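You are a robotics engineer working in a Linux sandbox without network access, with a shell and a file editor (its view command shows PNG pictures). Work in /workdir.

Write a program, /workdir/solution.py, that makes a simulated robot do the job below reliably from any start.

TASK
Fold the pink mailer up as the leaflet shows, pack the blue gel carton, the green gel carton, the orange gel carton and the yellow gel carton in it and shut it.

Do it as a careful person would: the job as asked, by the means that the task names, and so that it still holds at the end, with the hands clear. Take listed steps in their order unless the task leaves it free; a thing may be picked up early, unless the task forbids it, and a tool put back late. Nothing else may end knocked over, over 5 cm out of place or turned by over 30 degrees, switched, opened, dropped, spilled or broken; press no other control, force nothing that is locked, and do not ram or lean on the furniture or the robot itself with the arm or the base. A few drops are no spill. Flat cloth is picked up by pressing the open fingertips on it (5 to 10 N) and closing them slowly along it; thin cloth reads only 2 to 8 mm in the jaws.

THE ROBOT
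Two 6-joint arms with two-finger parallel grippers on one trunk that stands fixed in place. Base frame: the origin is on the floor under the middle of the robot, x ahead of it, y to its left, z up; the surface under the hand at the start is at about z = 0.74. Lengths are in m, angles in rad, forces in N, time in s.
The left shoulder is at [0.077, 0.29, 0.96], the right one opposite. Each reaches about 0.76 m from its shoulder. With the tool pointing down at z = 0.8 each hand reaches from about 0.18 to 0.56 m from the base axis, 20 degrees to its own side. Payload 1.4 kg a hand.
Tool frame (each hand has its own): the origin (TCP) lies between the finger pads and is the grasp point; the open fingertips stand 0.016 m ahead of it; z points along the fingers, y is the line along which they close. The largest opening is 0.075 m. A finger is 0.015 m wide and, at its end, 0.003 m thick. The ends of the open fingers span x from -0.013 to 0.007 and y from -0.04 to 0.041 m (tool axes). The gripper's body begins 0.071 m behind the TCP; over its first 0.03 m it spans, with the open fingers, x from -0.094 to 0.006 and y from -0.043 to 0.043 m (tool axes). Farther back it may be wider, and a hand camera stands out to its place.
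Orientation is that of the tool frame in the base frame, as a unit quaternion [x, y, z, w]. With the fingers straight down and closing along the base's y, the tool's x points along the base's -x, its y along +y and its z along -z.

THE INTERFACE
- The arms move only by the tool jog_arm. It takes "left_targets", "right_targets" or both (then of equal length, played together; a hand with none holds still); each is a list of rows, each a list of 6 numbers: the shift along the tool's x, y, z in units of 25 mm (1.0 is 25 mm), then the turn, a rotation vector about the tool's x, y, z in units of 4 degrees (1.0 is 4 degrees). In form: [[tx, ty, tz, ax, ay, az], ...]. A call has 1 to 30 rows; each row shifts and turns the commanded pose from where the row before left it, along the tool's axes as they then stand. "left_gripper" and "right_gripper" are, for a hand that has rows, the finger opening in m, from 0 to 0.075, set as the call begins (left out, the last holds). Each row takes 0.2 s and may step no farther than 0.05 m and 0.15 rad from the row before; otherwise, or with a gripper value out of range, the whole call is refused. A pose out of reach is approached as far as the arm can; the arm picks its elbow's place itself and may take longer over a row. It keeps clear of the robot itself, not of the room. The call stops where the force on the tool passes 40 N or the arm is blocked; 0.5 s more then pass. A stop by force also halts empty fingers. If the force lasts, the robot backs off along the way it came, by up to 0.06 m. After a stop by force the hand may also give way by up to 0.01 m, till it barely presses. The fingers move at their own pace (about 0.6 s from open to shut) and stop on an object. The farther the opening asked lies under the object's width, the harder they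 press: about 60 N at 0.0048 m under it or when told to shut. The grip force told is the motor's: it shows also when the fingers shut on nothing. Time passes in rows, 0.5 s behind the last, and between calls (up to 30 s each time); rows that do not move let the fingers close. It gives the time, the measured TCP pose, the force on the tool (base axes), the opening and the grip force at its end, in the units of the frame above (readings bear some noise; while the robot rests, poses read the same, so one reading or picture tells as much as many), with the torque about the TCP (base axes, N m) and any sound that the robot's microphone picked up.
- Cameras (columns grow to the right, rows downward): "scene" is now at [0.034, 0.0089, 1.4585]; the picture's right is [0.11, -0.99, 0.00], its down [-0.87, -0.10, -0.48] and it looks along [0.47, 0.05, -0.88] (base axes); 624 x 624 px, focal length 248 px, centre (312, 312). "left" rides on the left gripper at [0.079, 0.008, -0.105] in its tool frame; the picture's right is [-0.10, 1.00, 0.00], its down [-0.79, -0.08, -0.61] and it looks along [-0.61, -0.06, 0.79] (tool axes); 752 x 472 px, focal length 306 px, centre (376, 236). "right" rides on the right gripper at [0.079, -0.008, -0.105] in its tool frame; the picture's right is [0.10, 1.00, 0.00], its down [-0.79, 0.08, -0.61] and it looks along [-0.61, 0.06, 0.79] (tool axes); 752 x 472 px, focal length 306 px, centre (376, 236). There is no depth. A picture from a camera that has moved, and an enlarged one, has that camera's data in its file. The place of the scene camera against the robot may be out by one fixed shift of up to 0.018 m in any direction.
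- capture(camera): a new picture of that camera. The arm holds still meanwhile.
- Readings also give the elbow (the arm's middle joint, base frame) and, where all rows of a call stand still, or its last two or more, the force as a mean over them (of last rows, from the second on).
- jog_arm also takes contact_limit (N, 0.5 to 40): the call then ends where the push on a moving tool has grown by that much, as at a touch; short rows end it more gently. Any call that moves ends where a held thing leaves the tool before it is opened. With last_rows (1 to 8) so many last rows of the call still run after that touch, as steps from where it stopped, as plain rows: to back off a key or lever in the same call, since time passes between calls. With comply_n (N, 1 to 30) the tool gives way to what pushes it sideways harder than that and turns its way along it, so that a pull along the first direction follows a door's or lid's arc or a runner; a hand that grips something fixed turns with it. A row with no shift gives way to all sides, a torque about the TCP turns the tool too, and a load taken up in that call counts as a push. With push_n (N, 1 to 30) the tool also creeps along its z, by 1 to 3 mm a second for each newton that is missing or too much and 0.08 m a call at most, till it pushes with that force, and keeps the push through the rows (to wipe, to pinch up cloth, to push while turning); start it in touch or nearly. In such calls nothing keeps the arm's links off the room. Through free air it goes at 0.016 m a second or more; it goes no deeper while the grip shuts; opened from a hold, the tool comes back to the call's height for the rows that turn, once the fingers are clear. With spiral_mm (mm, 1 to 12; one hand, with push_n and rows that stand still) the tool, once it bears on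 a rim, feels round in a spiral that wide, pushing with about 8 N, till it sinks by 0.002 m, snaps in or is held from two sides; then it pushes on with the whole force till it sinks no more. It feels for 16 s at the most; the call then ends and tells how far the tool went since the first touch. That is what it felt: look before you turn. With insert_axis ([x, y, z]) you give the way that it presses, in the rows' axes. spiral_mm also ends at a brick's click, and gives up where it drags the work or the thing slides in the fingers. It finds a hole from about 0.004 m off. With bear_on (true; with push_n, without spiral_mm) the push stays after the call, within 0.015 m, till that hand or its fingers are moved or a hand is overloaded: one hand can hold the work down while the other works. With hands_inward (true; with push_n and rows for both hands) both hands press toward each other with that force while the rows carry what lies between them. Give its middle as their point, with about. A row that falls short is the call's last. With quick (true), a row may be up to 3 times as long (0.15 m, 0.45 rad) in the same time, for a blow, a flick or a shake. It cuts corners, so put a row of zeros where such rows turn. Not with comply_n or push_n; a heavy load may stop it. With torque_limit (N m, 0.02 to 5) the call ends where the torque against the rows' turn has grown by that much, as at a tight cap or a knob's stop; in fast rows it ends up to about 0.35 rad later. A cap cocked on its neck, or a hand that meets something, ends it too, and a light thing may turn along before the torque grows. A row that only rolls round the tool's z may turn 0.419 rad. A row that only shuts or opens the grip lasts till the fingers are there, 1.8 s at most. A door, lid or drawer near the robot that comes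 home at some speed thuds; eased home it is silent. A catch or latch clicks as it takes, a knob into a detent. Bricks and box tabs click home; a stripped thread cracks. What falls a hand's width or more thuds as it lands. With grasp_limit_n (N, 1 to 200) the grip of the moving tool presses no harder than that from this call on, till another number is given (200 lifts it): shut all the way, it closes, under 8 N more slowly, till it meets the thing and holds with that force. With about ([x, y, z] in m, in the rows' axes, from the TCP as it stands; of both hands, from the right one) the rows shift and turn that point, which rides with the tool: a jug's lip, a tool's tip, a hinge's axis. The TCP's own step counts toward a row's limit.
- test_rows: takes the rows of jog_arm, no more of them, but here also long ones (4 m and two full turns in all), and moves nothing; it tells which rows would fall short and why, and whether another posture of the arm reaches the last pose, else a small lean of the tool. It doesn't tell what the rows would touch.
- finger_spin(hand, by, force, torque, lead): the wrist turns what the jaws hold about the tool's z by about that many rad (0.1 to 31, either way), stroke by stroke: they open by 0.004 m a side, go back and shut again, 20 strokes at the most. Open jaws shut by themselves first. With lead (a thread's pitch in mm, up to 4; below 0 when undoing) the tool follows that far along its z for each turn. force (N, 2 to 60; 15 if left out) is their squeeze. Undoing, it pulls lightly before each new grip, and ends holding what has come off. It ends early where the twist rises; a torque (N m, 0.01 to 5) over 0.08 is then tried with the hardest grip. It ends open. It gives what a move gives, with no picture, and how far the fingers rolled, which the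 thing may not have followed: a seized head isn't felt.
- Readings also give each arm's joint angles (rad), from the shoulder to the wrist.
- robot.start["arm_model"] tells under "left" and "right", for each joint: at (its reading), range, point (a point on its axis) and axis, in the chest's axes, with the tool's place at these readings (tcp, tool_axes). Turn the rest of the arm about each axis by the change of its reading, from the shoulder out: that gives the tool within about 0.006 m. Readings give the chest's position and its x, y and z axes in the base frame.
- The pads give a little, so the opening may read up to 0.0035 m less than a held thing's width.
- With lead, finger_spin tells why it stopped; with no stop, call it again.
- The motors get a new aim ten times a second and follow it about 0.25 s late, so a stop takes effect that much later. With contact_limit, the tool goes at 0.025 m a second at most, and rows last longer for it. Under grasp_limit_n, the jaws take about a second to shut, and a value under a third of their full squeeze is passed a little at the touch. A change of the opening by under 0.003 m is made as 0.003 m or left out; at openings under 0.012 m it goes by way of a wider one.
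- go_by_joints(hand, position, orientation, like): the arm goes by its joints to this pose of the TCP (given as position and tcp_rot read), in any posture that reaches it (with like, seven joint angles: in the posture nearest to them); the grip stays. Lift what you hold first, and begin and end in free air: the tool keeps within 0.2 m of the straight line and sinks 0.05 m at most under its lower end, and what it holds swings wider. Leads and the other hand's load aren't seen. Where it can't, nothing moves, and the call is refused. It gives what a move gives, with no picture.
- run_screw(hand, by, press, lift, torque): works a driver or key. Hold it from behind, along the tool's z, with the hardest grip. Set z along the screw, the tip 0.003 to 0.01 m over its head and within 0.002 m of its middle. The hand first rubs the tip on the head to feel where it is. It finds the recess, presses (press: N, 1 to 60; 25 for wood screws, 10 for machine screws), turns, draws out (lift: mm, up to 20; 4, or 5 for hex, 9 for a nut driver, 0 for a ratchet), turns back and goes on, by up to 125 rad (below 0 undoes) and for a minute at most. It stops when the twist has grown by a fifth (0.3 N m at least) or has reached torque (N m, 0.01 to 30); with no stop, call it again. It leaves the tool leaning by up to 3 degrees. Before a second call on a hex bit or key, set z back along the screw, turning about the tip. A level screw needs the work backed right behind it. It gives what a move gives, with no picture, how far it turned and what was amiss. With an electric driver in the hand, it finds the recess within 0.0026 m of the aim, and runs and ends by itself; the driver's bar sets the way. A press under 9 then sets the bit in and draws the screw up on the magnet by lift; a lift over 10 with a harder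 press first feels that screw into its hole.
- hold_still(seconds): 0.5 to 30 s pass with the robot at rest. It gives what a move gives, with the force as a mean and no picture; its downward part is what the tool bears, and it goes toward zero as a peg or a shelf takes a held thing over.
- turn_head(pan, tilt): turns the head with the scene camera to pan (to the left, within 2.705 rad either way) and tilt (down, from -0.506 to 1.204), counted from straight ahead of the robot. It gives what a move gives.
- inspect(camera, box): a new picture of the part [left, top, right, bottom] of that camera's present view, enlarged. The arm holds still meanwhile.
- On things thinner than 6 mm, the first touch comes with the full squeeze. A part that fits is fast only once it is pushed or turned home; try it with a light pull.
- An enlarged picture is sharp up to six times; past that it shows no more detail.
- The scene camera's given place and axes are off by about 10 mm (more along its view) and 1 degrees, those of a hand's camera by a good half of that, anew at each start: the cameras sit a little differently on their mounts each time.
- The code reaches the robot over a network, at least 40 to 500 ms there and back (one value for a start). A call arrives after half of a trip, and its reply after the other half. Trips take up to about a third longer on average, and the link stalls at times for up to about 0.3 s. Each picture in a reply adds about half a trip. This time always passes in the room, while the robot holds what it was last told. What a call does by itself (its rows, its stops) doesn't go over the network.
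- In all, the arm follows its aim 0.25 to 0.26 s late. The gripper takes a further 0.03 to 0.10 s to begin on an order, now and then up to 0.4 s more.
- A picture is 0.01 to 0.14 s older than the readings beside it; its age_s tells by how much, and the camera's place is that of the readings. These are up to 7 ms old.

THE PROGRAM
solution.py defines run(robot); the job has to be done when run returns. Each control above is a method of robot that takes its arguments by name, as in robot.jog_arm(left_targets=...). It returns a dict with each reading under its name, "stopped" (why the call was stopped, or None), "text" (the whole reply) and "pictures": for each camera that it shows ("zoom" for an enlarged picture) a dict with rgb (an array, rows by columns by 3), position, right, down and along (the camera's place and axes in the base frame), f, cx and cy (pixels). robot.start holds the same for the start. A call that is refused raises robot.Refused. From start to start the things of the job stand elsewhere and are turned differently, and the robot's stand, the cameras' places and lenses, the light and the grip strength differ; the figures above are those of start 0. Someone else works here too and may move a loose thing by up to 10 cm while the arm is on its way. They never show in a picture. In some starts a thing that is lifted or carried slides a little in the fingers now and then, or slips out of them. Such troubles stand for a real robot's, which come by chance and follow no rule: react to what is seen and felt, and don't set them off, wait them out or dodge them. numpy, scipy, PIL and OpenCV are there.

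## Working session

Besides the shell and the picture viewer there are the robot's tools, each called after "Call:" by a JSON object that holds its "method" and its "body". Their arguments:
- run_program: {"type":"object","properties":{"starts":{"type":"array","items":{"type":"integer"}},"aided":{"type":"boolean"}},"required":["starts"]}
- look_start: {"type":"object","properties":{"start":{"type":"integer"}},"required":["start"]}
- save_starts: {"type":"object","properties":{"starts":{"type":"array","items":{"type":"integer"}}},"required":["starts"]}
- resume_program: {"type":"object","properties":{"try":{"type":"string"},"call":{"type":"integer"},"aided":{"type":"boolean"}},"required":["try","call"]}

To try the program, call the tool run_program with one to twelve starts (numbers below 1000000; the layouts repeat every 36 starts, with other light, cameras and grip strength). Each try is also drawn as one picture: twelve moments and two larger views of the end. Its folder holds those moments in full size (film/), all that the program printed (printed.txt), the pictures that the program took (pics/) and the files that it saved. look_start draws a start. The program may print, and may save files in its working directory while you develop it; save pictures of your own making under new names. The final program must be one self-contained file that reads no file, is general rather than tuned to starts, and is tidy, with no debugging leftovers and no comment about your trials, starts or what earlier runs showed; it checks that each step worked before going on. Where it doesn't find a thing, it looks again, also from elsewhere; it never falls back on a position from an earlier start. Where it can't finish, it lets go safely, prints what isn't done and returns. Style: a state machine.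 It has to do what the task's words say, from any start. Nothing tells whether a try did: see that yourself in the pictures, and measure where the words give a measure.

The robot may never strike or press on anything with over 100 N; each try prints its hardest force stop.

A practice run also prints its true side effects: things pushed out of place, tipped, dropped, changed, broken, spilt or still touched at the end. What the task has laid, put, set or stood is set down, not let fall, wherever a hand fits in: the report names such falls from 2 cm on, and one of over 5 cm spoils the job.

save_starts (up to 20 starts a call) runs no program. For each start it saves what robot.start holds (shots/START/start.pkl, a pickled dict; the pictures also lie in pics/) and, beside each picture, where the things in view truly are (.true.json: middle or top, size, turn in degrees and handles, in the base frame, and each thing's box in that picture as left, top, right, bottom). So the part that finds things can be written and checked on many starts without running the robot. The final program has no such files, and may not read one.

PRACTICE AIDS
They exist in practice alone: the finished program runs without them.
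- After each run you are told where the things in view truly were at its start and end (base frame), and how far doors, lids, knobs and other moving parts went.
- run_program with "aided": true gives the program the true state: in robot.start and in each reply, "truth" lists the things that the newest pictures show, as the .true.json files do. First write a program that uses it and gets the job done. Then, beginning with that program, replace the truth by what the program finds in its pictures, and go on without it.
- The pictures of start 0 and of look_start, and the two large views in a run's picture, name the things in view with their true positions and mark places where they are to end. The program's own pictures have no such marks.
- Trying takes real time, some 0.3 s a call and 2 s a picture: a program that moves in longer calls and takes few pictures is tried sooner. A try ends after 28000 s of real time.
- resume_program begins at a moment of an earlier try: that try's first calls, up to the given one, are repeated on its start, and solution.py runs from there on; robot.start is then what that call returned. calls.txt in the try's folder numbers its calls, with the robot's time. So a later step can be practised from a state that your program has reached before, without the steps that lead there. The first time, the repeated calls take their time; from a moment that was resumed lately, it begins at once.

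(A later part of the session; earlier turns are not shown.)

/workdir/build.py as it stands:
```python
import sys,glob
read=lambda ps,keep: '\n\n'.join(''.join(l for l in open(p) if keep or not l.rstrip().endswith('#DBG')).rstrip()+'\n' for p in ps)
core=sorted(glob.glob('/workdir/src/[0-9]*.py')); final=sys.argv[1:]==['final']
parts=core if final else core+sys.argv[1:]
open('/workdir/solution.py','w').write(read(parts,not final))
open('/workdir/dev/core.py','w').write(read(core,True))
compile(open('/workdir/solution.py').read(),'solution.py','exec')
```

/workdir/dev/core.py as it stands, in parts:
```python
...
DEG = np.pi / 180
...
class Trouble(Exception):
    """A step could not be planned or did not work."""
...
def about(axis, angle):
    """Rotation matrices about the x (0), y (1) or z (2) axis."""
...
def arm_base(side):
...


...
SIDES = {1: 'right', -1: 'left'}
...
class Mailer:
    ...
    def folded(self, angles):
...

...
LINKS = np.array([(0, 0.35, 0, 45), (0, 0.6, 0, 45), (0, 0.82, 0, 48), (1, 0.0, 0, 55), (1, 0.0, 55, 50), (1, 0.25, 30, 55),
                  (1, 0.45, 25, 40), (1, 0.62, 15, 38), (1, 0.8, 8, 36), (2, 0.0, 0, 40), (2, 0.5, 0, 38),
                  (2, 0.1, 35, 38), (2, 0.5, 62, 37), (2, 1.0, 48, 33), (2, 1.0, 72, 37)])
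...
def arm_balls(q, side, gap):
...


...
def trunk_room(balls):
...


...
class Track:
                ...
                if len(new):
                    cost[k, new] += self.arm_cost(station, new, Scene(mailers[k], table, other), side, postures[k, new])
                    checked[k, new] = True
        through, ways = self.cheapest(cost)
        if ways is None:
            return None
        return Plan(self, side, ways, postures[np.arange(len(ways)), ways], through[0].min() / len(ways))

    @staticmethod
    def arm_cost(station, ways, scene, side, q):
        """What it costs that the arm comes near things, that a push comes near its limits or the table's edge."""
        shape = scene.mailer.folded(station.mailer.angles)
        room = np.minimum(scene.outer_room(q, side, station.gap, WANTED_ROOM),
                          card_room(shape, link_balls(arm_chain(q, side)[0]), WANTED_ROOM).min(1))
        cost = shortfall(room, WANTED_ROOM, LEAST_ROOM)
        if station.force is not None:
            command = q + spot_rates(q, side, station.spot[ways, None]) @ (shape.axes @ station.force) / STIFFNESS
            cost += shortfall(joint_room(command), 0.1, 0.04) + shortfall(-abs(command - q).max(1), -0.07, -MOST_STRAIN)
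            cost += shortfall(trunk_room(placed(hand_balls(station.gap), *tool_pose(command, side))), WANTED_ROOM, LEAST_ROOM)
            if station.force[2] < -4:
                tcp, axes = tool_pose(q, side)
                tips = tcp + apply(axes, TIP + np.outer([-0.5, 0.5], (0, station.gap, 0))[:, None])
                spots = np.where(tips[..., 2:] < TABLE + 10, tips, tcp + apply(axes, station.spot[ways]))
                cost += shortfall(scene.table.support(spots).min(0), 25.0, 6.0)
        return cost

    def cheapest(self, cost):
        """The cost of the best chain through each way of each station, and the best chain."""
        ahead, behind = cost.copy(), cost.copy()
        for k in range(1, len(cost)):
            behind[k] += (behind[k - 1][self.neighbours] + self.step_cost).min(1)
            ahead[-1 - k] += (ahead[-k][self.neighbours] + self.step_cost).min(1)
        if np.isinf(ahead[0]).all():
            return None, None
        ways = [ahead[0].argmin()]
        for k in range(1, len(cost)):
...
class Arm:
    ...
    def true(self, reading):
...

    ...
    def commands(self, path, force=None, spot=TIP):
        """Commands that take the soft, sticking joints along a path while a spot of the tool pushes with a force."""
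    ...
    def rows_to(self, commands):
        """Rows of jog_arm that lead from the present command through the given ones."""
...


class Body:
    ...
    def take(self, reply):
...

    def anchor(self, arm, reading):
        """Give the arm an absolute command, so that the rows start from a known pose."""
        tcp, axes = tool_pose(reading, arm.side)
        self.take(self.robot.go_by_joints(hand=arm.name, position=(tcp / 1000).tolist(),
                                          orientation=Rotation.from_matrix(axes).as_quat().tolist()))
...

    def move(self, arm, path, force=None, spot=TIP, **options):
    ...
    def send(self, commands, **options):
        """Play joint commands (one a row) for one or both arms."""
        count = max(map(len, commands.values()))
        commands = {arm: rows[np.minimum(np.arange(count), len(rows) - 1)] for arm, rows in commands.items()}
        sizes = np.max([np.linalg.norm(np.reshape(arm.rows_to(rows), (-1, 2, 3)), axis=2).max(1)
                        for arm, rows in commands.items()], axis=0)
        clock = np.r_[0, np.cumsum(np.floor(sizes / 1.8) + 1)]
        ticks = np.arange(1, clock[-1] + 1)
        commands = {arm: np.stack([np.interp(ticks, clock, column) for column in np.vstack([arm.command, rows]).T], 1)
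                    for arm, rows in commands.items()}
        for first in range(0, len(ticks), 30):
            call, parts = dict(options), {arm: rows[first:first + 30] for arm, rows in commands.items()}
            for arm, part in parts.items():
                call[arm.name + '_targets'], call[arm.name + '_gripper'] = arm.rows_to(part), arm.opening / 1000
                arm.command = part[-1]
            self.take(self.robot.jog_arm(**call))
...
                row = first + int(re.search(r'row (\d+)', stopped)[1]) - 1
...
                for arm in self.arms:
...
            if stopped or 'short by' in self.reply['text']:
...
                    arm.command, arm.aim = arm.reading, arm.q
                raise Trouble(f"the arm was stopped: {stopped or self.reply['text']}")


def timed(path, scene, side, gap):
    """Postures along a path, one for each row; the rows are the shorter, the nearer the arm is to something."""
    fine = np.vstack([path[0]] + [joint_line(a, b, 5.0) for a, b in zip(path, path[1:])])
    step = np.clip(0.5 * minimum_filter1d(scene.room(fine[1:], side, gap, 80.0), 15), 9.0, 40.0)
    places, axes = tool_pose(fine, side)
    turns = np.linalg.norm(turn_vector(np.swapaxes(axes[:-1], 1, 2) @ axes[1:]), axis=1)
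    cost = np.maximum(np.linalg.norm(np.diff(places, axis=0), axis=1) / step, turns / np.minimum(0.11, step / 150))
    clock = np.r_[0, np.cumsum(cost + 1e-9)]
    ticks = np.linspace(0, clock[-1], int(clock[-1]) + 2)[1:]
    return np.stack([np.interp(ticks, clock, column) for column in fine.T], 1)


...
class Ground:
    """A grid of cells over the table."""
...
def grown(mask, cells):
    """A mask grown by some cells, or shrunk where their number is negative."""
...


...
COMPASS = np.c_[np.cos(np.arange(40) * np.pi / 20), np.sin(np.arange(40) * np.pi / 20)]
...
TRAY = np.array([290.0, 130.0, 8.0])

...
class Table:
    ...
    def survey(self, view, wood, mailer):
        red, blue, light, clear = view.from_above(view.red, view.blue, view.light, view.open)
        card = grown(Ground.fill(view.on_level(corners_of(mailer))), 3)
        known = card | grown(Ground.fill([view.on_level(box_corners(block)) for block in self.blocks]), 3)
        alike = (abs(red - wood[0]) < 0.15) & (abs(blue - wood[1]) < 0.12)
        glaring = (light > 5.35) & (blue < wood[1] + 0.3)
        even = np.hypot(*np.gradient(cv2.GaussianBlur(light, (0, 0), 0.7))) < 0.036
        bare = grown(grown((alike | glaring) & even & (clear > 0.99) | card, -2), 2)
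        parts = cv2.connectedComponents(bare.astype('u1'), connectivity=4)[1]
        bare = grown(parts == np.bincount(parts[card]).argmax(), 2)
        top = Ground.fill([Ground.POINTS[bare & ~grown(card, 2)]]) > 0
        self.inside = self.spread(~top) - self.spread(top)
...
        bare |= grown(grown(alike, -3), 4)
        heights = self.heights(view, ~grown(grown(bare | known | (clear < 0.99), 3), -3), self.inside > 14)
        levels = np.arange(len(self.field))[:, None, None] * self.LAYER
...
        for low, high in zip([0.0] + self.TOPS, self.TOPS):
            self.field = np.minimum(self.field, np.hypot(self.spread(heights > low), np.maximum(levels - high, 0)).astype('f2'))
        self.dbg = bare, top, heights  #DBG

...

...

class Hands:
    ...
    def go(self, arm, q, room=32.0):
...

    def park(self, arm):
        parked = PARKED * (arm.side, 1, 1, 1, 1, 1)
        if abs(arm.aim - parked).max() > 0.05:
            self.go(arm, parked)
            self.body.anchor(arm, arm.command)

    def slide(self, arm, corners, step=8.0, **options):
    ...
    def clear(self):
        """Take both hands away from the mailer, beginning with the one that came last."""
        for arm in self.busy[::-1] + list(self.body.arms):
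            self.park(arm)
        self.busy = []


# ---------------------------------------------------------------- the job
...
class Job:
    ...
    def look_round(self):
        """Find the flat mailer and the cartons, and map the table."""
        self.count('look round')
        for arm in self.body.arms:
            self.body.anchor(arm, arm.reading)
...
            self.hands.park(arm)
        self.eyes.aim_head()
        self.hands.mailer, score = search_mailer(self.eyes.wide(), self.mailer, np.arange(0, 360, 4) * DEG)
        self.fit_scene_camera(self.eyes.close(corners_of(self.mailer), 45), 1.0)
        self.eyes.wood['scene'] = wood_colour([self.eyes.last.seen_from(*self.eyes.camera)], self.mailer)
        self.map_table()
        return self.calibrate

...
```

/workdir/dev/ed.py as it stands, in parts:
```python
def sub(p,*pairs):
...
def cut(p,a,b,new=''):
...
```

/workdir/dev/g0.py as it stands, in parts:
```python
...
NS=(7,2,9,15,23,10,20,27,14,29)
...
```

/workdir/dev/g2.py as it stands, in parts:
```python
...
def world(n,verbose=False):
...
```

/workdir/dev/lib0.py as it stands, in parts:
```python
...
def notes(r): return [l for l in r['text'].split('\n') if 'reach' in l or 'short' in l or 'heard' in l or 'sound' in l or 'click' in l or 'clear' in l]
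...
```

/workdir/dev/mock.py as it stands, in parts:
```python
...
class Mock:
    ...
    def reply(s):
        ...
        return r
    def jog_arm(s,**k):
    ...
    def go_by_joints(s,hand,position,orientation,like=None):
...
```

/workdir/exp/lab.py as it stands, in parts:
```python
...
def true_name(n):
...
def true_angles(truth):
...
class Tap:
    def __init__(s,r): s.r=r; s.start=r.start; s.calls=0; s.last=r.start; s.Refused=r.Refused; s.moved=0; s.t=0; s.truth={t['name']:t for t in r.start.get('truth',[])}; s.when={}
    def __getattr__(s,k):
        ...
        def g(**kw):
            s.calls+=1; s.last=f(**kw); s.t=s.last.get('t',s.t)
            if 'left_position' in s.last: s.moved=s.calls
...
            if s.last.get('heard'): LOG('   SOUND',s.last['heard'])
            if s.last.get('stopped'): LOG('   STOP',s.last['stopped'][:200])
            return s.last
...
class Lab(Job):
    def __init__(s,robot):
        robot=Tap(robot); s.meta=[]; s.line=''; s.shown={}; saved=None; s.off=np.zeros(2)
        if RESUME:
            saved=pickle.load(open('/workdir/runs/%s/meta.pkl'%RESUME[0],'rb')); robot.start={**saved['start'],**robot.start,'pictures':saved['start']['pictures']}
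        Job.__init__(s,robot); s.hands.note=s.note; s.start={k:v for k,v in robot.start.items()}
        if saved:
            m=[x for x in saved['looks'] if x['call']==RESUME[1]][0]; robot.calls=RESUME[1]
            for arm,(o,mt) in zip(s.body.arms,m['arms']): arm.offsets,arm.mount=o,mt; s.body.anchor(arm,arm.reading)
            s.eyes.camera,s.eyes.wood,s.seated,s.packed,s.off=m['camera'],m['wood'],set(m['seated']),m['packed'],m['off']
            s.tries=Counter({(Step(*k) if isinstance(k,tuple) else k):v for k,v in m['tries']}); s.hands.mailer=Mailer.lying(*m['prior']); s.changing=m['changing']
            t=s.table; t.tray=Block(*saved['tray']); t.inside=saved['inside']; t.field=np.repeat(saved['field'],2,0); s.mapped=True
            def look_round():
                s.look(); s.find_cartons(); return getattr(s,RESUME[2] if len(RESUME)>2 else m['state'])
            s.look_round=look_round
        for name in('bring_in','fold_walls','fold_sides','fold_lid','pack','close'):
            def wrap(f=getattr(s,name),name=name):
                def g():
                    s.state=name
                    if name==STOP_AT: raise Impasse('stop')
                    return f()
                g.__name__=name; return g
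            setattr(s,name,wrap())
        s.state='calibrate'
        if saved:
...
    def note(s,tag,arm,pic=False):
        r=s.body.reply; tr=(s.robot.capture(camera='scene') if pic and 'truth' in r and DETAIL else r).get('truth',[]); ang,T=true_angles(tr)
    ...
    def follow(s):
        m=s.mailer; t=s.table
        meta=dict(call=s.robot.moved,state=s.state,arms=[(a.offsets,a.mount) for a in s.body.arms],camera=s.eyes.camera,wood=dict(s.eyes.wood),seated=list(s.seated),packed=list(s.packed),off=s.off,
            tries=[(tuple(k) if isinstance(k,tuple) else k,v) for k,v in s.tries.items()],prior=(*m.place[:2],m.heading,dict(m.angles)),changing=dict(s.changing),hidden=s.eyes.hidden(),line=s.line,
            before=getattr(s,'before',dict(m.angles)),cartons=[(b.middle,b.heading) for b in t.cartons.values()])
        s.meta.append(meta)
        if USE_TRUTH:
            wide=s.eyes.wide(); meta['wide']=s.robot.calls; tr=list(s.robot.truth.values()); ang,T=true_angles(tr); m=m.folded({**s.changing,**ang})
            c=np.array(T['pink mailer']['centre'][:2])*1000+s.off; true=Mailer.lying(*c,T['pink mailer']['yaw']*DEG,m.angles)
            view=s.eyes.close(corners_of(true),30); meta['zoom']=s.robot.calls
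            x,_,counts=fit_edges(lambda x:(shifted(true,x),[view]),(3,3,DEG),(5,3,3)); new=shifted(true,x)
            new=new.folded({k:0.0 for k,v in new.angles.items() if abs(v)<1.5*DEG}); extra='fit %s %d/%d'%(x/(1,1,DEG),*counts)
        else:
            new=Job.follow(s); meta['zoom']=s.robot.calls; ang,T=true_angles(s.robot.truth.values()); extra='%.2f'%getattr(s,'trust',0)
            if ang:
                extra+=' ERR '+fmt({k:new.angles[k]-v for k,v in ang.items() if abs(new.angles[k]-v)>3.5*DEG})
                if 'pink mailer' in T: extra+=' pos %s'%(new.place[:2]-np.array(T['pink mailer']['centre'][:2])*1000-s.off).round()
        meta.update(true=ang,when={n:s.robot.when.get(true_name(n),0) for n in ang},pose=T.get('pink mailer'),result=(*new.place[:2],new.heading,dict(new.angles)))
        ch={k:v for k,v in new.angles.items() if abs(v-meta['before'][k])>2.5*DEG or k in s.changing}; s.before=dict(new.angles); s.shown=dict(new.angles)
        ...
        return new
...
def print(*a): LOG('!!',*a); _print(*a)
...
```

```bash
cd /workdir && export OMP_NUM_THREADS=1 && cat dev/ed.py && python3 - <<'E'
import sys; sys.path.insert(0,'dev')
from ed import *
sub('src/60_hands.py',"PARKED = np.array([1.2, 0.1, 1.7, 1.3, 0.0, 0.0])","PARKED = np.array([1.2, -0.1, 1.9, 1.3, 0.0, 0.0])",
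"""        if abs(arm.aim - parked).max() > 0.05:
            self.go(arm, parked)
""","""        if abs(arm.aim - parked).max() > 0.05:
            self.go(arm, parked)
            self.body.anchor(arm, arm.command)
""",
"""            self.park(arm)
            if arm.adrift:
                self.body.anchor(arm, arm.command)
""","""            self.park(arm)
""")
sub('src/70_job.py',"""            self.body.anchor(arm, arm.reading)
        self.hands.clear()
""","""            self.body.anchor(arm, arm.reading)
            self.hands.go(arm, np.r_[arm.aim[0], PARKED[1:]])
            self.hands.park(arm)
""")
sub('src/40_motion.py',"""        self.adrift = True

""","\n","""        arm.command, arm.adrift = reading, False
        self.take(self.robot.go_by_joints(hand=arm.name, position=(tcp / 1000).tolist(),
                                          orientation=Rotation.from_matrix(axes).as_quat().tolist()))
        arm.aim = arm.true(reading)
""","""        self.take(self.robot.go_by_joints(hand=arm.name, position=(tcp / 1000).tolist(),
                                          orientation=Rotation.from_matrix(axes).as_quat().tolist()))
        arm.command, arm.aim, arm.lean = reading, arm.true(reading), np.zeros(6)
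""")
cut('src/40_motion.py',"        first = 0\n","\n\ndef timed","""        for first in range(0, len(ticks), 30):
            call, parts = dict(options), {arm: rows[first:first + 30] for arm, rows in commands.items()}
            for arm, part in parts.items():
                call[arm.name + '_targets'], call[arm.name + '_gripper'] = arm.rows_to(part), arm.opening / 1000
                arm.command = part[-1]
            self.take(self.robot.jog_arm(**call))
            stopped = self.reply['stopped']
            if stopped and 'left the tool' in stopped and all(arm.load is None for arm in commands):
                row = first + int(re.search(r'row (\\d+)', stopped)[1]) - 1
                rest = {arm: commands[arm][row:] if arm in commands else arm.command[None] for arm in self.arms}
                for arm in self.arms:
                    arm.command = arm.reading
                return self.send(rest, **options)
            if stopped or 'short by' in self.reply['text']:
                for arm in self.arms if stopped else commands:
                    arm.command, arm.aim = arm.reading, arm.q
                raise Trouble(f"the arm was stopped: {stopped or self.reply['text']}")
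""")
sub('src/54_find_things.py',"""        bare |= grown(grown(alike, -3), 4)
""","""        seen = grown(np.pad(clear[1:-1, 1:-1] > 0.99, 1), -4)
        walls = self.wall_room(top, bare & seen, seen & (blue < wood[1] + 0.17), seen)
        bare |= grown(grown(alike, -3), 4)
""","        self.field[:] = 1e3\n","        self.field[:] = walls\n",
"""    @staticmethod
    def spread(mask):""",'''    @staticmethod
    def wall_room(top, bare, wooden, seen):
        """The distance of each cell from the walls: the table's edges that face away from the robot and show no floor."""
        rim = top & ~grown(top, -2)
        outline, edges, options = Ground.POINTS[rim], Ground.POINTS[rim & bare], []
        for angle in np.arange(0, 90, 0.5) * DEG:
            normals = about(2, angle + np.arange(4) * np.pi / 2)[:, :, 0]
            offsets = (outline @ normals.T).max(0)
            options.append((np.exp(-((edges @ normals.T - offsets + 4) / 7) ** 2).sum(), normals, offsets))
        room = np.full(Ground.SHAPE, 1e3)
        for normal, offset in zip(*max(options, key=lambda option: option[0])[1:]):
            before = offset - Ground.POINTS @ normal
            beyond = seen & (abs(before + 70) < 50)
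            if min(offset - arm_base(side) @ normal for side in SIDES) > 300 and wooden[beyond].sum() <= 0.4 * beyond.sum():
                room = np.minimum(room, before)
            self.dbg2 = 0; print('edge', normal.round(2), round(min(offset - arm_base(side) @ normal for side in SIDES)), beyond.sum(), wooden[beyond].sum()) if VERB else 0  #DBG
        return room

    @staticmethod
    def spread(mask):''',"TRAY = np.array","VERB = False  #DBG\nTRAY = np.array")
sub('src/54_find_things.py',"self.dbg2 = 0; print(","print(")
sub('exp/lab.py',"s.moved=0; s.t=0","s.moved=0; s.t=0; s.truth={t['name']:t for t in r.start.get('truth',[])}; s.when={}",
"            if 'left_position' in s.last: s.moved=s.calls\n","            if 'left_position' in s.last: s.moved=s.calls\n            for t in s.last.get('truth',[]): s.truth[t['name']]=t; s.when[t['name']]=s.calls\n",
"tr=s.robot.last['truth']; ang,T=true_angles(tr); m=m.folded({**s.changing,**ang})","tr=list(s.robot.truth.values()); ang,T=true_angles(tr); m=m.folded({**s.changing,**ang})",
"; ang,T=true_angles(tr+s.robot.last['truth']); true=true.folded(ang)","",
"ang,T=true_angles(s.robot.last.get('truth',[])); extra","ang,T=true_angles(s.robot.truth.values()); extra",
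"meta.update(true=ang,","meta.update(true=ang,when={n:s.robot.when.get(true_name(n),0) for n in ang},",
"        s.state='calibrate'\n","        s.state='calibrate'\n        if saved:\n            for n,a in m['true'].items(): robot.truth.setdefault(true_name(n),dict(name=true_name(n),now=a/DEG))\n")
E
echo "STOP_AT=None" > exp/x.py; python3 build.py exp/lab.py exp/x.py; cd dev; cat > w1.py <<'E'
import core; core.VERB=True
from g2 import *
for n in NS+(31,): print(n); world(n)
b=arm_balls(PARKED*(-1,1,1,1,1,1),-1,75); d=b[:,:2]-arm_base(-1)[:2]; print('parked radius',(np.linalg.norm(d,axis=1)+b[:,3]).max(),'low',(b[:,2]-b[:,3]).min(),trunk_room(b[None,:-len(LINKS)]))
E
python3 w1.py | paste -s -d' ' | sed 's/ \([0-9]*\) edge \[ *0.7/\n\1 edge [0.7/g' | cut -c1-400
```

```text
def sub(p,*pairs):
    p='/workdir/'+p; s=open(p).read()
    for a,b in zip(pairs[::2],pairs[1::2]):
        assert a in s,(p,a); s=s.replace(a,b)
    open(p,'w').write(s)
def cut(p,a,b,new=''):
    p='/workdir/'+p; s=open(p).read(); i=s.index(a); j=s.index(b,i) if b else len(s); open(p,'w').write(s[:i]+new+s[j:])
7 edge [1. 0. 0.] 926 7621 5 edge [-0.  1.  0.] 593 0 0 edge [-1. -0.  0.] -134 0 0 edge [ 0. -1.  0.] 448 4434 0 2 edge [0. 1. 0.] 519 1532 297 edge [-1.  0.  0.] -137 0 0 edge [-0. -1.  0.] 489 2414 0 edge [ 1. -0.  0.] 875 11000 0
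9 edge [0.7 0.7 0. ] 786 3366 0 edge [-0.7  0.7  0. ] 207 0 0 edge [-0.7 -0.7  0. ] -415 7390
1429 edge [0.7 -0.7  0. ] 496 6342 0
15 edge [0.7 0.7 0. ] 717 4300 16 edge [-0.7  0.7  0. ] 209 0 0 edge [-0.7 -0.7  0. ] -362 7204
1134 edge [0.7 -0.7  0. ] 483 6495 0
23 edge [0.7 0.7 0. ] 736 4066 0 edge [-0.7  0.7  0. ] 192 0 0 edge [-0.7 -0.7  0. ] -362 7018
1034 edge [0.7 -0.7  0. ] 486 6273 0
10 edge [0.7 0.7 0. ] 656 4954 165 edge [-0.7  0.7  0. ] 178 0 0 edge [-0.7 -0.7  0. ] -314 6555
976 edge [0.7 -0.7  0. ] 540 5701 0
20 edge [0.7 0.7 0. ] 710 4305 38 edge [-0.7  0.7  0. ] 170 0 0 edge [-0.7 -0.7  0. ] -362 7109
1129 edge [0.7 -0.7  0. ] 489 6255 0
27 edge [0.7 0.7 0. ] 492 5847 1104 edge [-0.7  0.7  0. ] 122 0 0 edge [-0.7 -0.7  0. ] -314 6545
683 edge [0.7 -0.7  0. ] 438 6400 0
14 edge [0.7 0.7 0. ] 655 5058 223 edge [-0.7  0.7  0. ] 172 0 0 edge [-0.7 -0.7  0. ] -309 6461
776 edge [0.7 -0.7  0. ] 492 6313 0
29 edge [0.7 0.7 0. ] 569 5817 1756 edge [-0.7  0.7  0. ] 184 0 0 edge [-0.7 -0.7  0. ] -314 6860
1044 edge [0.7 -0.7  0. ] 489 6500 0 31 edge [1. 0. 0.] 746 7676 2774 edge [-0.  1.  0.] 33 1590 711 edge [-1. -0.  0.] -150 502 502 edge [ 0. -1.  0.] 403 4338 0 parked radius 357.8309434484014 low 965.54126 [82.2]
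```

```bash
cd /workdir && python3 - <<'E'
import sys; sys.path.insert(0,'dev')
from ed import *
sub('src/54_find_things.py',"VERB = False  #DBG\n","","""        seen = grown(np.pad(clear[1:-1, 1:-1] > 0.99, 1), -4)
        walls = self.wall_room(top, bare & seen, seen & (blue < wood[1] + 0.17), seen)
""","""        walls = self.wall_room(top, bare & grown(np.pad(clear[1:-1, 1:-1] > 0.99, 1), -4))
""","def wall_room(top, bare, wooden, seen):","def wall_room(top, bare):","from the walls: the table's edges that face away from the robot and show no floor.","from those edges of the table that face away from the robot; walls may stand there.")
cut('src/54_find_things.py',"            before = offset","        return room","""            if min(offset - arm_base(side) @ normal for side in SIDES) > 300:
                room = np.minimum(room, offset - Ground.POINTS @ normal)
""")
E
python3 build.py exp/lab.py exp/x.py; cat > dev/n.sh <<'E'
#!/bin/bash
# short view of a run's notes: n.sh RUN
for f in /workdir/runs/$1*/notes.txt; do echo "--- $(basename $(dirname $f))"; grep -E '^(##|!!|   STOP|   SOUND)' $f | sed -E 's/ fit \[.*//; s/^## //; s/\((middle)\) //; s/left /L/; s/right /R/; s/ moved [0-4]( |$)/ /' | cut -c1-${2:-150}; done
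E
chmod +x dev/n.sh
```

```text
(no output)
```

Call:
{"method": "run_program", "body": {"starts": [23], "aided": true}}

```text
start 23: the program ran to its end; ended at 1515 s after 843 calls; force stops 0; side effects: none; picture: runs/061_start23/film.png
truly, at the start (base frame, m): pink mailer middle [0.314, 0.207, 0.741], turned -37.0 degrees; blue gel carton middle [0.581, 0.038, 0.766], turned -164.0 degrees; pink mailer inside top [0.317, 0.21, 0.743], turned -37.0 degrees; green gel carton middle [0.596, -0.031, 0.766], turned -169.0 degrees; orange gel carton middle [0.611, -0.099, 0.766], turned -166.0 degrees; yellow gel carton middle [0.627, -0.167, 0.766], turned -170.0 degrees; pink mailer back wall middle [0.373, 0.285, 0.741], turned to -0.0 degrees (shut 90.0, open 0.0); pink mailer front wall middle [0.256, 0.128, 0.741], turned to 0.0 degrees (shut 90.0, open 0.0); pink mailer left outer wall middle [0.203, 0.291, 0.741], turned to 0.0 degrees (shut 90.0, open 0.0); pink mailer right outer wall middle [0.426, 0.122, 0.741], turned to 0.0 degrees (shut 90.0, open 0.0); pink mailer left back ear middle [0.265, 0.365, 0.741], turned to 0.0 degrees (shut 90.0, open 0.0); pink mailer right back ear middle [0.48, 0.203, 0.741], turned to 0.0 degrees (shut 90.0, open 0.0); pink mailer left wall top middle [0.175, 0.312, 0.741], turned to 0.0 degrees (shut 90.0, open 0.0); pink mailer lid middle [0.431, 0.362, 0.741], turned to 0.0 degrees (shut 90.0, open 0.0); pink mailer right wall top middle [0.454, 0.101, 0.741], turned to 0.0 degrees (shut 90.0, open 0.0); pink mailer right front ear middle [0.364, 0.048, 0.741], turned to -0.0 degrees (shut 90.0, open 0.0)
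truly, at the end (base frame, m): pink mailer middle [0.376, 0.073, 0.741], turned -90.0 degrees; blue gel carton middle [0.581, 0.038, 0.766], turned -164.0 degrees; pink mailer inside top [0.38, 0.073, 0.743], turned -90.0 degrees; green gel carton middle [0.596, -0.031, 0.766], turned -169.0 degrees; orange gel carton middle [0.611, -0.099, 0.766], turned -166.0 degrees; yellow gel carton middle [0.627, -0.167, 0.766], turned -170.0 degrees; teal face towel middle [0.181, 0.703, 0.762], its own corners [[0.196, 0.82, 0.745], [0.204, 0.686, 0.743], [0.249, 0.725, 0.753], [0.032, 0.713, 0.743]], 24% lying open; pink mailer left inner wall middle [0.378, 0.279, 0.756], turned to 26.7 degrees (shut 90.0, open 0.0); pink mailer left wall top middle [0.378, 0.248, 0.742], turned to 0.3 degrees (shut 90.0, open 0.0); pink mailer left front ear middle [0.337, 0.179, 0.775], turned to 90.1 degrees (shut 90.0, open 0.0)
truly, parts that move: pink mailer back wall turns from 90 (shut) to 0 (open) degrees: -0 at the start, -0.2 to 138.3 on the way, 79.4 at the end; pink mailer front wall turns from 90 (shut) to 0 (open) degrees: 0 at the start, 0 to 139.4 on the way, 83 at the end; pink mailer left outer wall turns from 90 (shut) to 0 (open) degrees: 0 at the start, -0.1 to 1.6 on the way, 0 at the end; pink mailer right outer wall turns from 90 (shut) to 0 (open) degrees: 0 at the start, -0.1 to 90.3 on the way, 51.6 at the end; pink mailer left back ear turns from 90 (shut) to 0 (open) degrees: 0 at the start, -18.6 to 152.4 on the way, 90.8 at the end; pink mailer right back ear turns from 90 (shut) to 0 (open) degrees: 0 at the start, -1.2 to 153.7 on the way, 91.1 at the end; pink mailer left wall top turns from 90 (shut) to 0 (open) degrees: 0 at the start, -1 to 7.7 on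 the way, 0.3 at the end; pink mailer lid turns from 90 (shut) to 0 (open) degrees: 0 at the start, -0.7 to 0.4 on the way, -0.2 at the end
Trouble in fold_sides: the side wall is stuck
Trouble in fold_sides: the side wall is stuck
Trouble in fold_sides: the side wall is stuck
Trouble in fold_sides: the side wall is stuck
Trouble in fold_sides: roll first side (right) did not work
Not done: stopped in fold_sides; the mailer is not shut; cartons not packed: blue, green, orange, yellow.
t 1515 calls 843 cpu 42
```

```bash
cd /workdir; dev/n.sh 061; grep -n -A32 '== roll first' runs/061_start23/notes.txt | head -42 | cut -c1-150
```

```text
--- 061_start23
c141 pry front L 0.3 -> F=23 | (329,197,51) 
c161 fold front L 0.0 -> F=53 LFE=-12 | (340,209,53) moved 17
c181 fold front L 0.0 -> F=84 LFE=11 | (334,213,52) moved 7
c200 drag to [320. 160.  20.] L 0.0 -> LFE=3 | (323,161,20) 
c223 pry ear (Lback ear) L 0.1 -> LBE=26 | (322,162,19) 
c243 raise back (Lback ear) L 0.1 -> B=29 LBE=21 | (326,156,21) moved 7
c264 fold back (Lback ear) L 0.1 -> B=79 LBE=-3 | (321,155,18) moved 5
c287 pry side (Rinner) R 0.1 -> Ri=19 | (322,154,19) 
c307 drag to [380.  60.   0.] L 0.0 -> B=73 | (381,60,-0) 
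c330 pry side (Linner) L 0.1 -> Li=11 | (381,58,-0) 
   STOP stopped in row 5 (Lhand): the held thing left the tool; the commanded pose is now the measured one
c354 pry side (Linner) L 0.1 -> Li=27 | (380,57,-1) 
c397 fold ear (Rfront ear) RL 0.0 -> F=77 RFE=86 | (380,58,-1) 
c442 fold ear (Lfront ear) LR 0.0 -> LFE=90 | (380,58,-1) 
c488 fold ear (Rback ear) RL 0.0 -> B=69 RBE=91 | (380,58,-1) 
c538 fold ear (Lback ear) LR 0.0 -> LBE=91 | (380,58,-1) 
c588 lift side (right) RL 0.0 -> Ro=50 Ri=20 | (380,58,-1) 
c608 curl side (right) R 0.0 -> Ro=43 Rt=45 Ri=16 | (379,60,-1) 
c675 roll first side (right) RL 0.3 -> F=83 B=81 Ro=51 Rt=53 Ri=63 | (380,62,-1) 
!! Trouble in fold_sides: the side wall is stuck
c714 roll first side (right) RL 0.2 -> F=83 B=81 Ro=51 Rt=54 Ri=62 | (381,62,-1) 
!! Trouble in fold_sides: the side wall is stuck
c754 roll first side (right) RL 0.2 -> F=83 B=79 Ro=52 Rt=55 Ri=59 | (383,62,-2) 
!! Trouble in fold_sides: the side wall is stuck
c794 roll first side (right) RL 0.2 -> F=83 B=80 Ro=52 Rt=55 Ri=60 | (384,62,-2) 
!! Trouble in fold_sides: the side wall is stuck
c834 roll first side (right) RL 0.2 -> F=83 B=79 Ro=52 Rt=55 Ri=55 | (386,61,-2) 
!! Trouble in fold_sides: roll first side (right) did not work
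!! Not done: stopped in fold_sides; the mailer is not shut; cartons not packed: blue, green, orange, yellow.
189:== roll first side (right) RL 0.3 t1160
190-   tip [165.8 -30.   66.3] z [-7.8  2.8 -5.7] x [-2.2 -9.6 -1.6]
191-   tip [-61.1   0.8  60.8] z [ 6.4  0.2 -7.7] x [ 7.7 -0.1  6.4]
192-   check 274 4
193- touch   l c618 gap 72.2 lag 1 -0 4 rot -0 -1 0 F 2 1 -2 | LBE=92 Lw=1 | mv -1 6 2
194- hold    l c619 gap 71.6 lag 1 0 3 rot 0 -0 0 F 2 0 -9 | F=79 LFE=92 | mv -1 6 2
195- cinch   l c620 gap 62.1 lag 1 1 3 rot 0 -1 0 F 1 -0 -9 | F=82 B=74 LBE=94 | mv -1 6 2
196- cinch   l c621 gap 53.4 lag 1 -1 3 rot -1 -1 0 F 1 -0 -9 | F=84 B=79 LFE=93 | mv -1 6 2
197- cinch   l c622 gap 44.7 lag 1 -0 3 rot -1 -1 0 F 1 -0 -10 | F=87 B=83 | mv -1 6 2
198- cinch   l c623 gap 36.0 lag 1 -1 3 rot -0 -1 0 F 1 -0 -9 | F=90 B=86 LBE=96 | mv -1 6 2
199- cinch   l c624 gap 28.1 lag 1 -2 4 rot -1 -1 1 F 1 1 -10 | F=92 B=87 RFE=88 LFE=94 LBE=95 | mv -0 6 2
200- at 2    r c631 gap 43.5 lag -0 -2 -2 rot -1 0 -0 F -2 1 -1 |  | mv -0 6 2
201- at 3    r c633 gap 43.5 lag -0 0 0 rot -0 -0 -0 F -1 1 -1 | Ro=58 Ri=19 | mv -0 6 2
202- at 4    r c635 gap 43.5 lag -2 0 4 rot 0 1 0 F -4 1 -4 | Ro=74 | mv -0 6 2
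203- at 5    r c636 gap 46.4 lag -5 1 8 rot 1 2 1 F -2 1 -4 | RFE=90 Ro=86 | mv -0 6 2
204- at 6    r c637 gap 46.7 lag 3 1 -2 rot -0 -1 -1 F -2 0 -3 |  | mv -0 6 2
205- at 7    r c638 gap 49.6 lag 5 -1 -8 rot -0 -1 -0 F -1 -1 -3 | Rt=67 Ri=27 | mv -0 6 2
206- at 8    r c639 gap 49.6 lag 6 -0 -4 rot -0 -1 -0 F -1 -0 -5 | Ro=88 Rt=75 Ri=32 | mv -0 6 2
207- at 9    r c640 gap 44.7 lag 2 -2 -1 rot -0 -0 0 F -0 -0 -4 | Rt=81 Ri=38 | mv -0 6 2
208- at 10   r c641 gap 40.9 lag 0 -2 4 rot -0 0 -0 F -1 0 -4 | RBE=90 Rt=90 Ri=42 | mv -0 6 2
209- at 11   r c642 gap 38.3 lag -1 0 2 rot 0 0 0 F -1 0 -2 | Ro=89 Rt=98 Ri=46 | mv -0 6 2
210- at 12   r c643 gap 32.5 lag -2 2 4 rot 0 0 0 F -1 1 -8 | Ri=55 | mv -1 6 2
211- at 13   r c646 gap 16.8 lag -5 2 6 rot 0 1 -0 F -1 2 -8 | Ro=90 Rt=76 Ri=93 LFE=95 | mv -1 6 2
212- squeezedr c649 gap 8.7 lag -1 2 6 rot 0 1 0 F -0 1 -3 | Rt=69 Ri=111 | mv -2 6 2
213- seated  r c652 gap 8.7 lag -2 2 13 rot 0 1 0 F -1 2 -11 |  | mv -2 6 2
214- squeezedr c655 gap 8.4 lag -2 4 6 rot 0 1 0 F 0 -0 -0 | LBE=96 | mv -3 6 2
215- seated  r c658 gap 9.0 lag -2 3 10 rot 0 1 0 F -1 1 -9 | Rt=70 Ri=110 | mv -3 6 2
216- squeezedr c661 gap 8.4 lag -2 2 2 rot 0 1 0 F 0 -0 2 |  | mv -3 6 2
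217- seated  r c664 gap 9.3 lag -1 2 -3 rot 0 1 0 F 0 -0 -0 |  | mv -3 6 2
218-## c675 roll first side (right) RL 0.3 -> F=83 B=81 Ro=51 Rt=53 Ri=63 | (380,62,-1) moved 3 fit [-4.9 -0.8 -1.9] 329/26
219:== roll first side (right) RL 0.2 t1260
220-   tip [128.2 -30.   52.2] z [-7.5  2.8 -6.1] x [-2.1 -9.6 -1.7]
221-   tip [-61.1   0.9  57.9] z [ 6.4  0.1 -7.7] x [ 7.7 -0.1  6.4]
222-   check 288 4
223- touch   l c685 gap 60.9 lag 1 2 3 rot 1 -0 -0 F -0 0 0 | F=85 LFE=91 Lw=1 | mv -1 5 2
224- hold    l c686 gap 60.6 lag -0 2 1 rot 1 -0 0 F 0 -0 -8 | LFE=92 LBE=92 | mv -1 5 2
225- cinch   l c687 gap 56.0 lag 1 1 2 rot 1 -1 -0 F 0 -1 -8 | F=88 B=84 LFE=94 LBE=93 | mv -1 5 2
226- cinch   l c688 gap 50.5 lag 2 1 2 rot 1 -1 -0 F 0 -1 -9 | F=90 B=87 | mv -1 5 2
227- cinch   l c689 gap 45.8 lag 1 1 2 rot 1 -1 -0 F 0 -1 -9 | F=91 B=89 | mv -1 5 2
228- cinch   l c690 gap 40.9 lag 0 -0 2 rot 0 -0 0 F 1 -1 -9 | B=91 LBE=91 | mv -1 5 2
229- cinch   l c691 gap 36.5 lag 0 -1 4 rot -1 -0 0 F 2 0 -10 | B=88 | mv -1 5 2
230- at 2    r c697 gap 44.4 lag 1 -2 -2 rot -1 -0 -0 F -3 1 -2 | RFE=89 | mv -1 5 2
```

```bash
cd /workdir; sed -n '176,188p' runs/061_start23/notes.txt | cut -c1-150; sed -n '231,243p' runs/061_start23/notes.txt | cut -c1-150; grep '^##' runs/061_start23/notes.txt | sed 's/.*fit//' | paste -s
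```

```text
 at 11   r c579 gap 0.0 lag 1 -0 -1 rot 0 0 -0 F 1 -0 1 | RFE=86 Ro=50 Rt=1 Ri=20 | mv -2 6 2
## c588 lift side (right) RL 0.0 -> Ro=50 Ri=20 | (380,58,-1) moved 0 fit [-5.5 -1.4 -1.6] 326/19
== curl side (right) R 0.0 t1116
   tip [150.    0.   49.8] z [-3.2  2.8 -9.1] x [-0.9 -9.6 -2.6]
   check 330 3
 pinch   r c598 gap 2.9 lag -0 -2 -1 rot -0 0 -0 F -0 -0 -0 | Rt=9 Ri=14 | mv -1 6 2
 at 4    r c599 gap 2.9 lag 2 -2 -2 rot -0 -0 0 F 1 -0 -1 | Ro=45 Rt=34 | mv -0 6 3
 at 6    r c600 gap 2.9 lag 2 -3 -2 rot -1 -0 0 F 0 -0 -1 | Ro=42 Rt=59 | mv -0 7 2
 at 8    r c601 gap 2.9 lag -3 -1 1 rot -0 1 -0 F 0 0 -1 | Ro=43 Rt=77 | mv -1 7 2
 held    r c603 gap 2.9 lag -3 -1 1 rot -0 1 -0 F 0 1 -1 |  | mv -1 7 2
 at 12   r c604 gap 2.6 lag 1 -1 -1 rot -0 -0 -0 F -0 0 -1 | Rt=50 Ri=10 | mv -2 4 2
 off     r c606 gap 19.7 lag 1 -0 -3 rot -1 0 0 F -0 -0 5 | Rt=45 Ri=16 | mv -2 4 2
## c608 curl side (right) R 0.0 -> Ro=43 Rt=45 Ri=16 | (379,60,-1) moved 2 fit [-4.8 -0.3 -1.7] 300/32
 at 3    r c699 gap 44.4 lag 1 -0 0 rot 0 -0 -0 F -1 0 -1 |  | mv -1 5 2
 at 4    r c701 gap 41.2 lag -2 -2 4 rot -0 1 0 F -4 1 -4 | Ro=65 Rt=58 Ri=58 | mv -1 5 2
 at 5    r c702 gap 41.2 lag -3 -1 7 rot -1 2 1 F -7 3 -8 | Ro=76 Rt=60 Ri=57 | mv -1 5 2
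 at 6    r c703 gap 44.1 lag -7 -1 7 rot 0 2 0 F -6 3 -9 | Ro=86 Rt=76 | mv -1 5 2
 at 7    r c704 gap 47.3 lag -12 5 13 rot 2 2 1 F -3 3 -11 | Ro=87 Rt=80 Ri=62 | mv -1 5 2
!! Trouble in fold_sides: the side wall is stuck
## c714 roll first side (right) RL 0.2 -> F=83 B=81 Ro=51 Rt=54 Ri=62 | (381,62,-1) moved 1 fit [-5.3 -0.8 -2. ] 327/49
== roll first side (right) RL 0.2 t1319
   tip [128.  -30.   52.4] z [-7.5  2.8 -6.1] x [-2.1 -9.6 -1.7]
   tip [-61.6   1.2  55. ] z [ 5.9  0.1 -8.1] x [ 8.1 -0.1  5.9]
   check 312 4
 touch   l c724 gap 61.8 lag 2 -2 3 rot -0 -0 -0 F 1 1 -2 | F=84 Lw=1 | mv -1 5 2
 hold    l c725 gap 61.5 lag 1 -2 2 rot -0 0 -0 F 2 1 -10 | LFE=91 LBE=93 | mv -1 5 2
 [-0.5  0.8 -1.9] 253/5	 [-0.  -0.8 -1.5] 163/105	 [-0.2  0.9 -2.6] 320/7	 [-1.7  0.7 -2.2] 347/14	 [-1.7  0.7 -1.8] 362/16	 [-2.   0.5 -2. ] 340/23	 [-1.8  0.9 -1.6] 339/19	 [-1.7  1.3 -2.5] 344/13	 [-5.5 -1.5 -2. ] 355/26	 [-5.2 -0.7 -2.1] 358/24	 [-5.4 -0.7 -1.6] 362/20	 [-5.7 -1.3 -1.6] 311/18	 [-5.7 -1.3 -1.6] 336/18	 [-5.6 -1.3 -1.6] 329/17	 [-5.7 -1.5 -1.6] 329/18	 [-5.5 -1.4 -1.6] 326/19	 [-4.8 -0.3 -1.7] 300/32	 [-4.9 -0.8 -1.9] 329/26	 [-5.3 -0.8 -2. ] 327/49	 [-5.4 -1.1 -1.7] 335/38	 [-5.2 -1.2 -2. ] 328/44	 [-4.7 -0.6 -2.5] 325/48
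```

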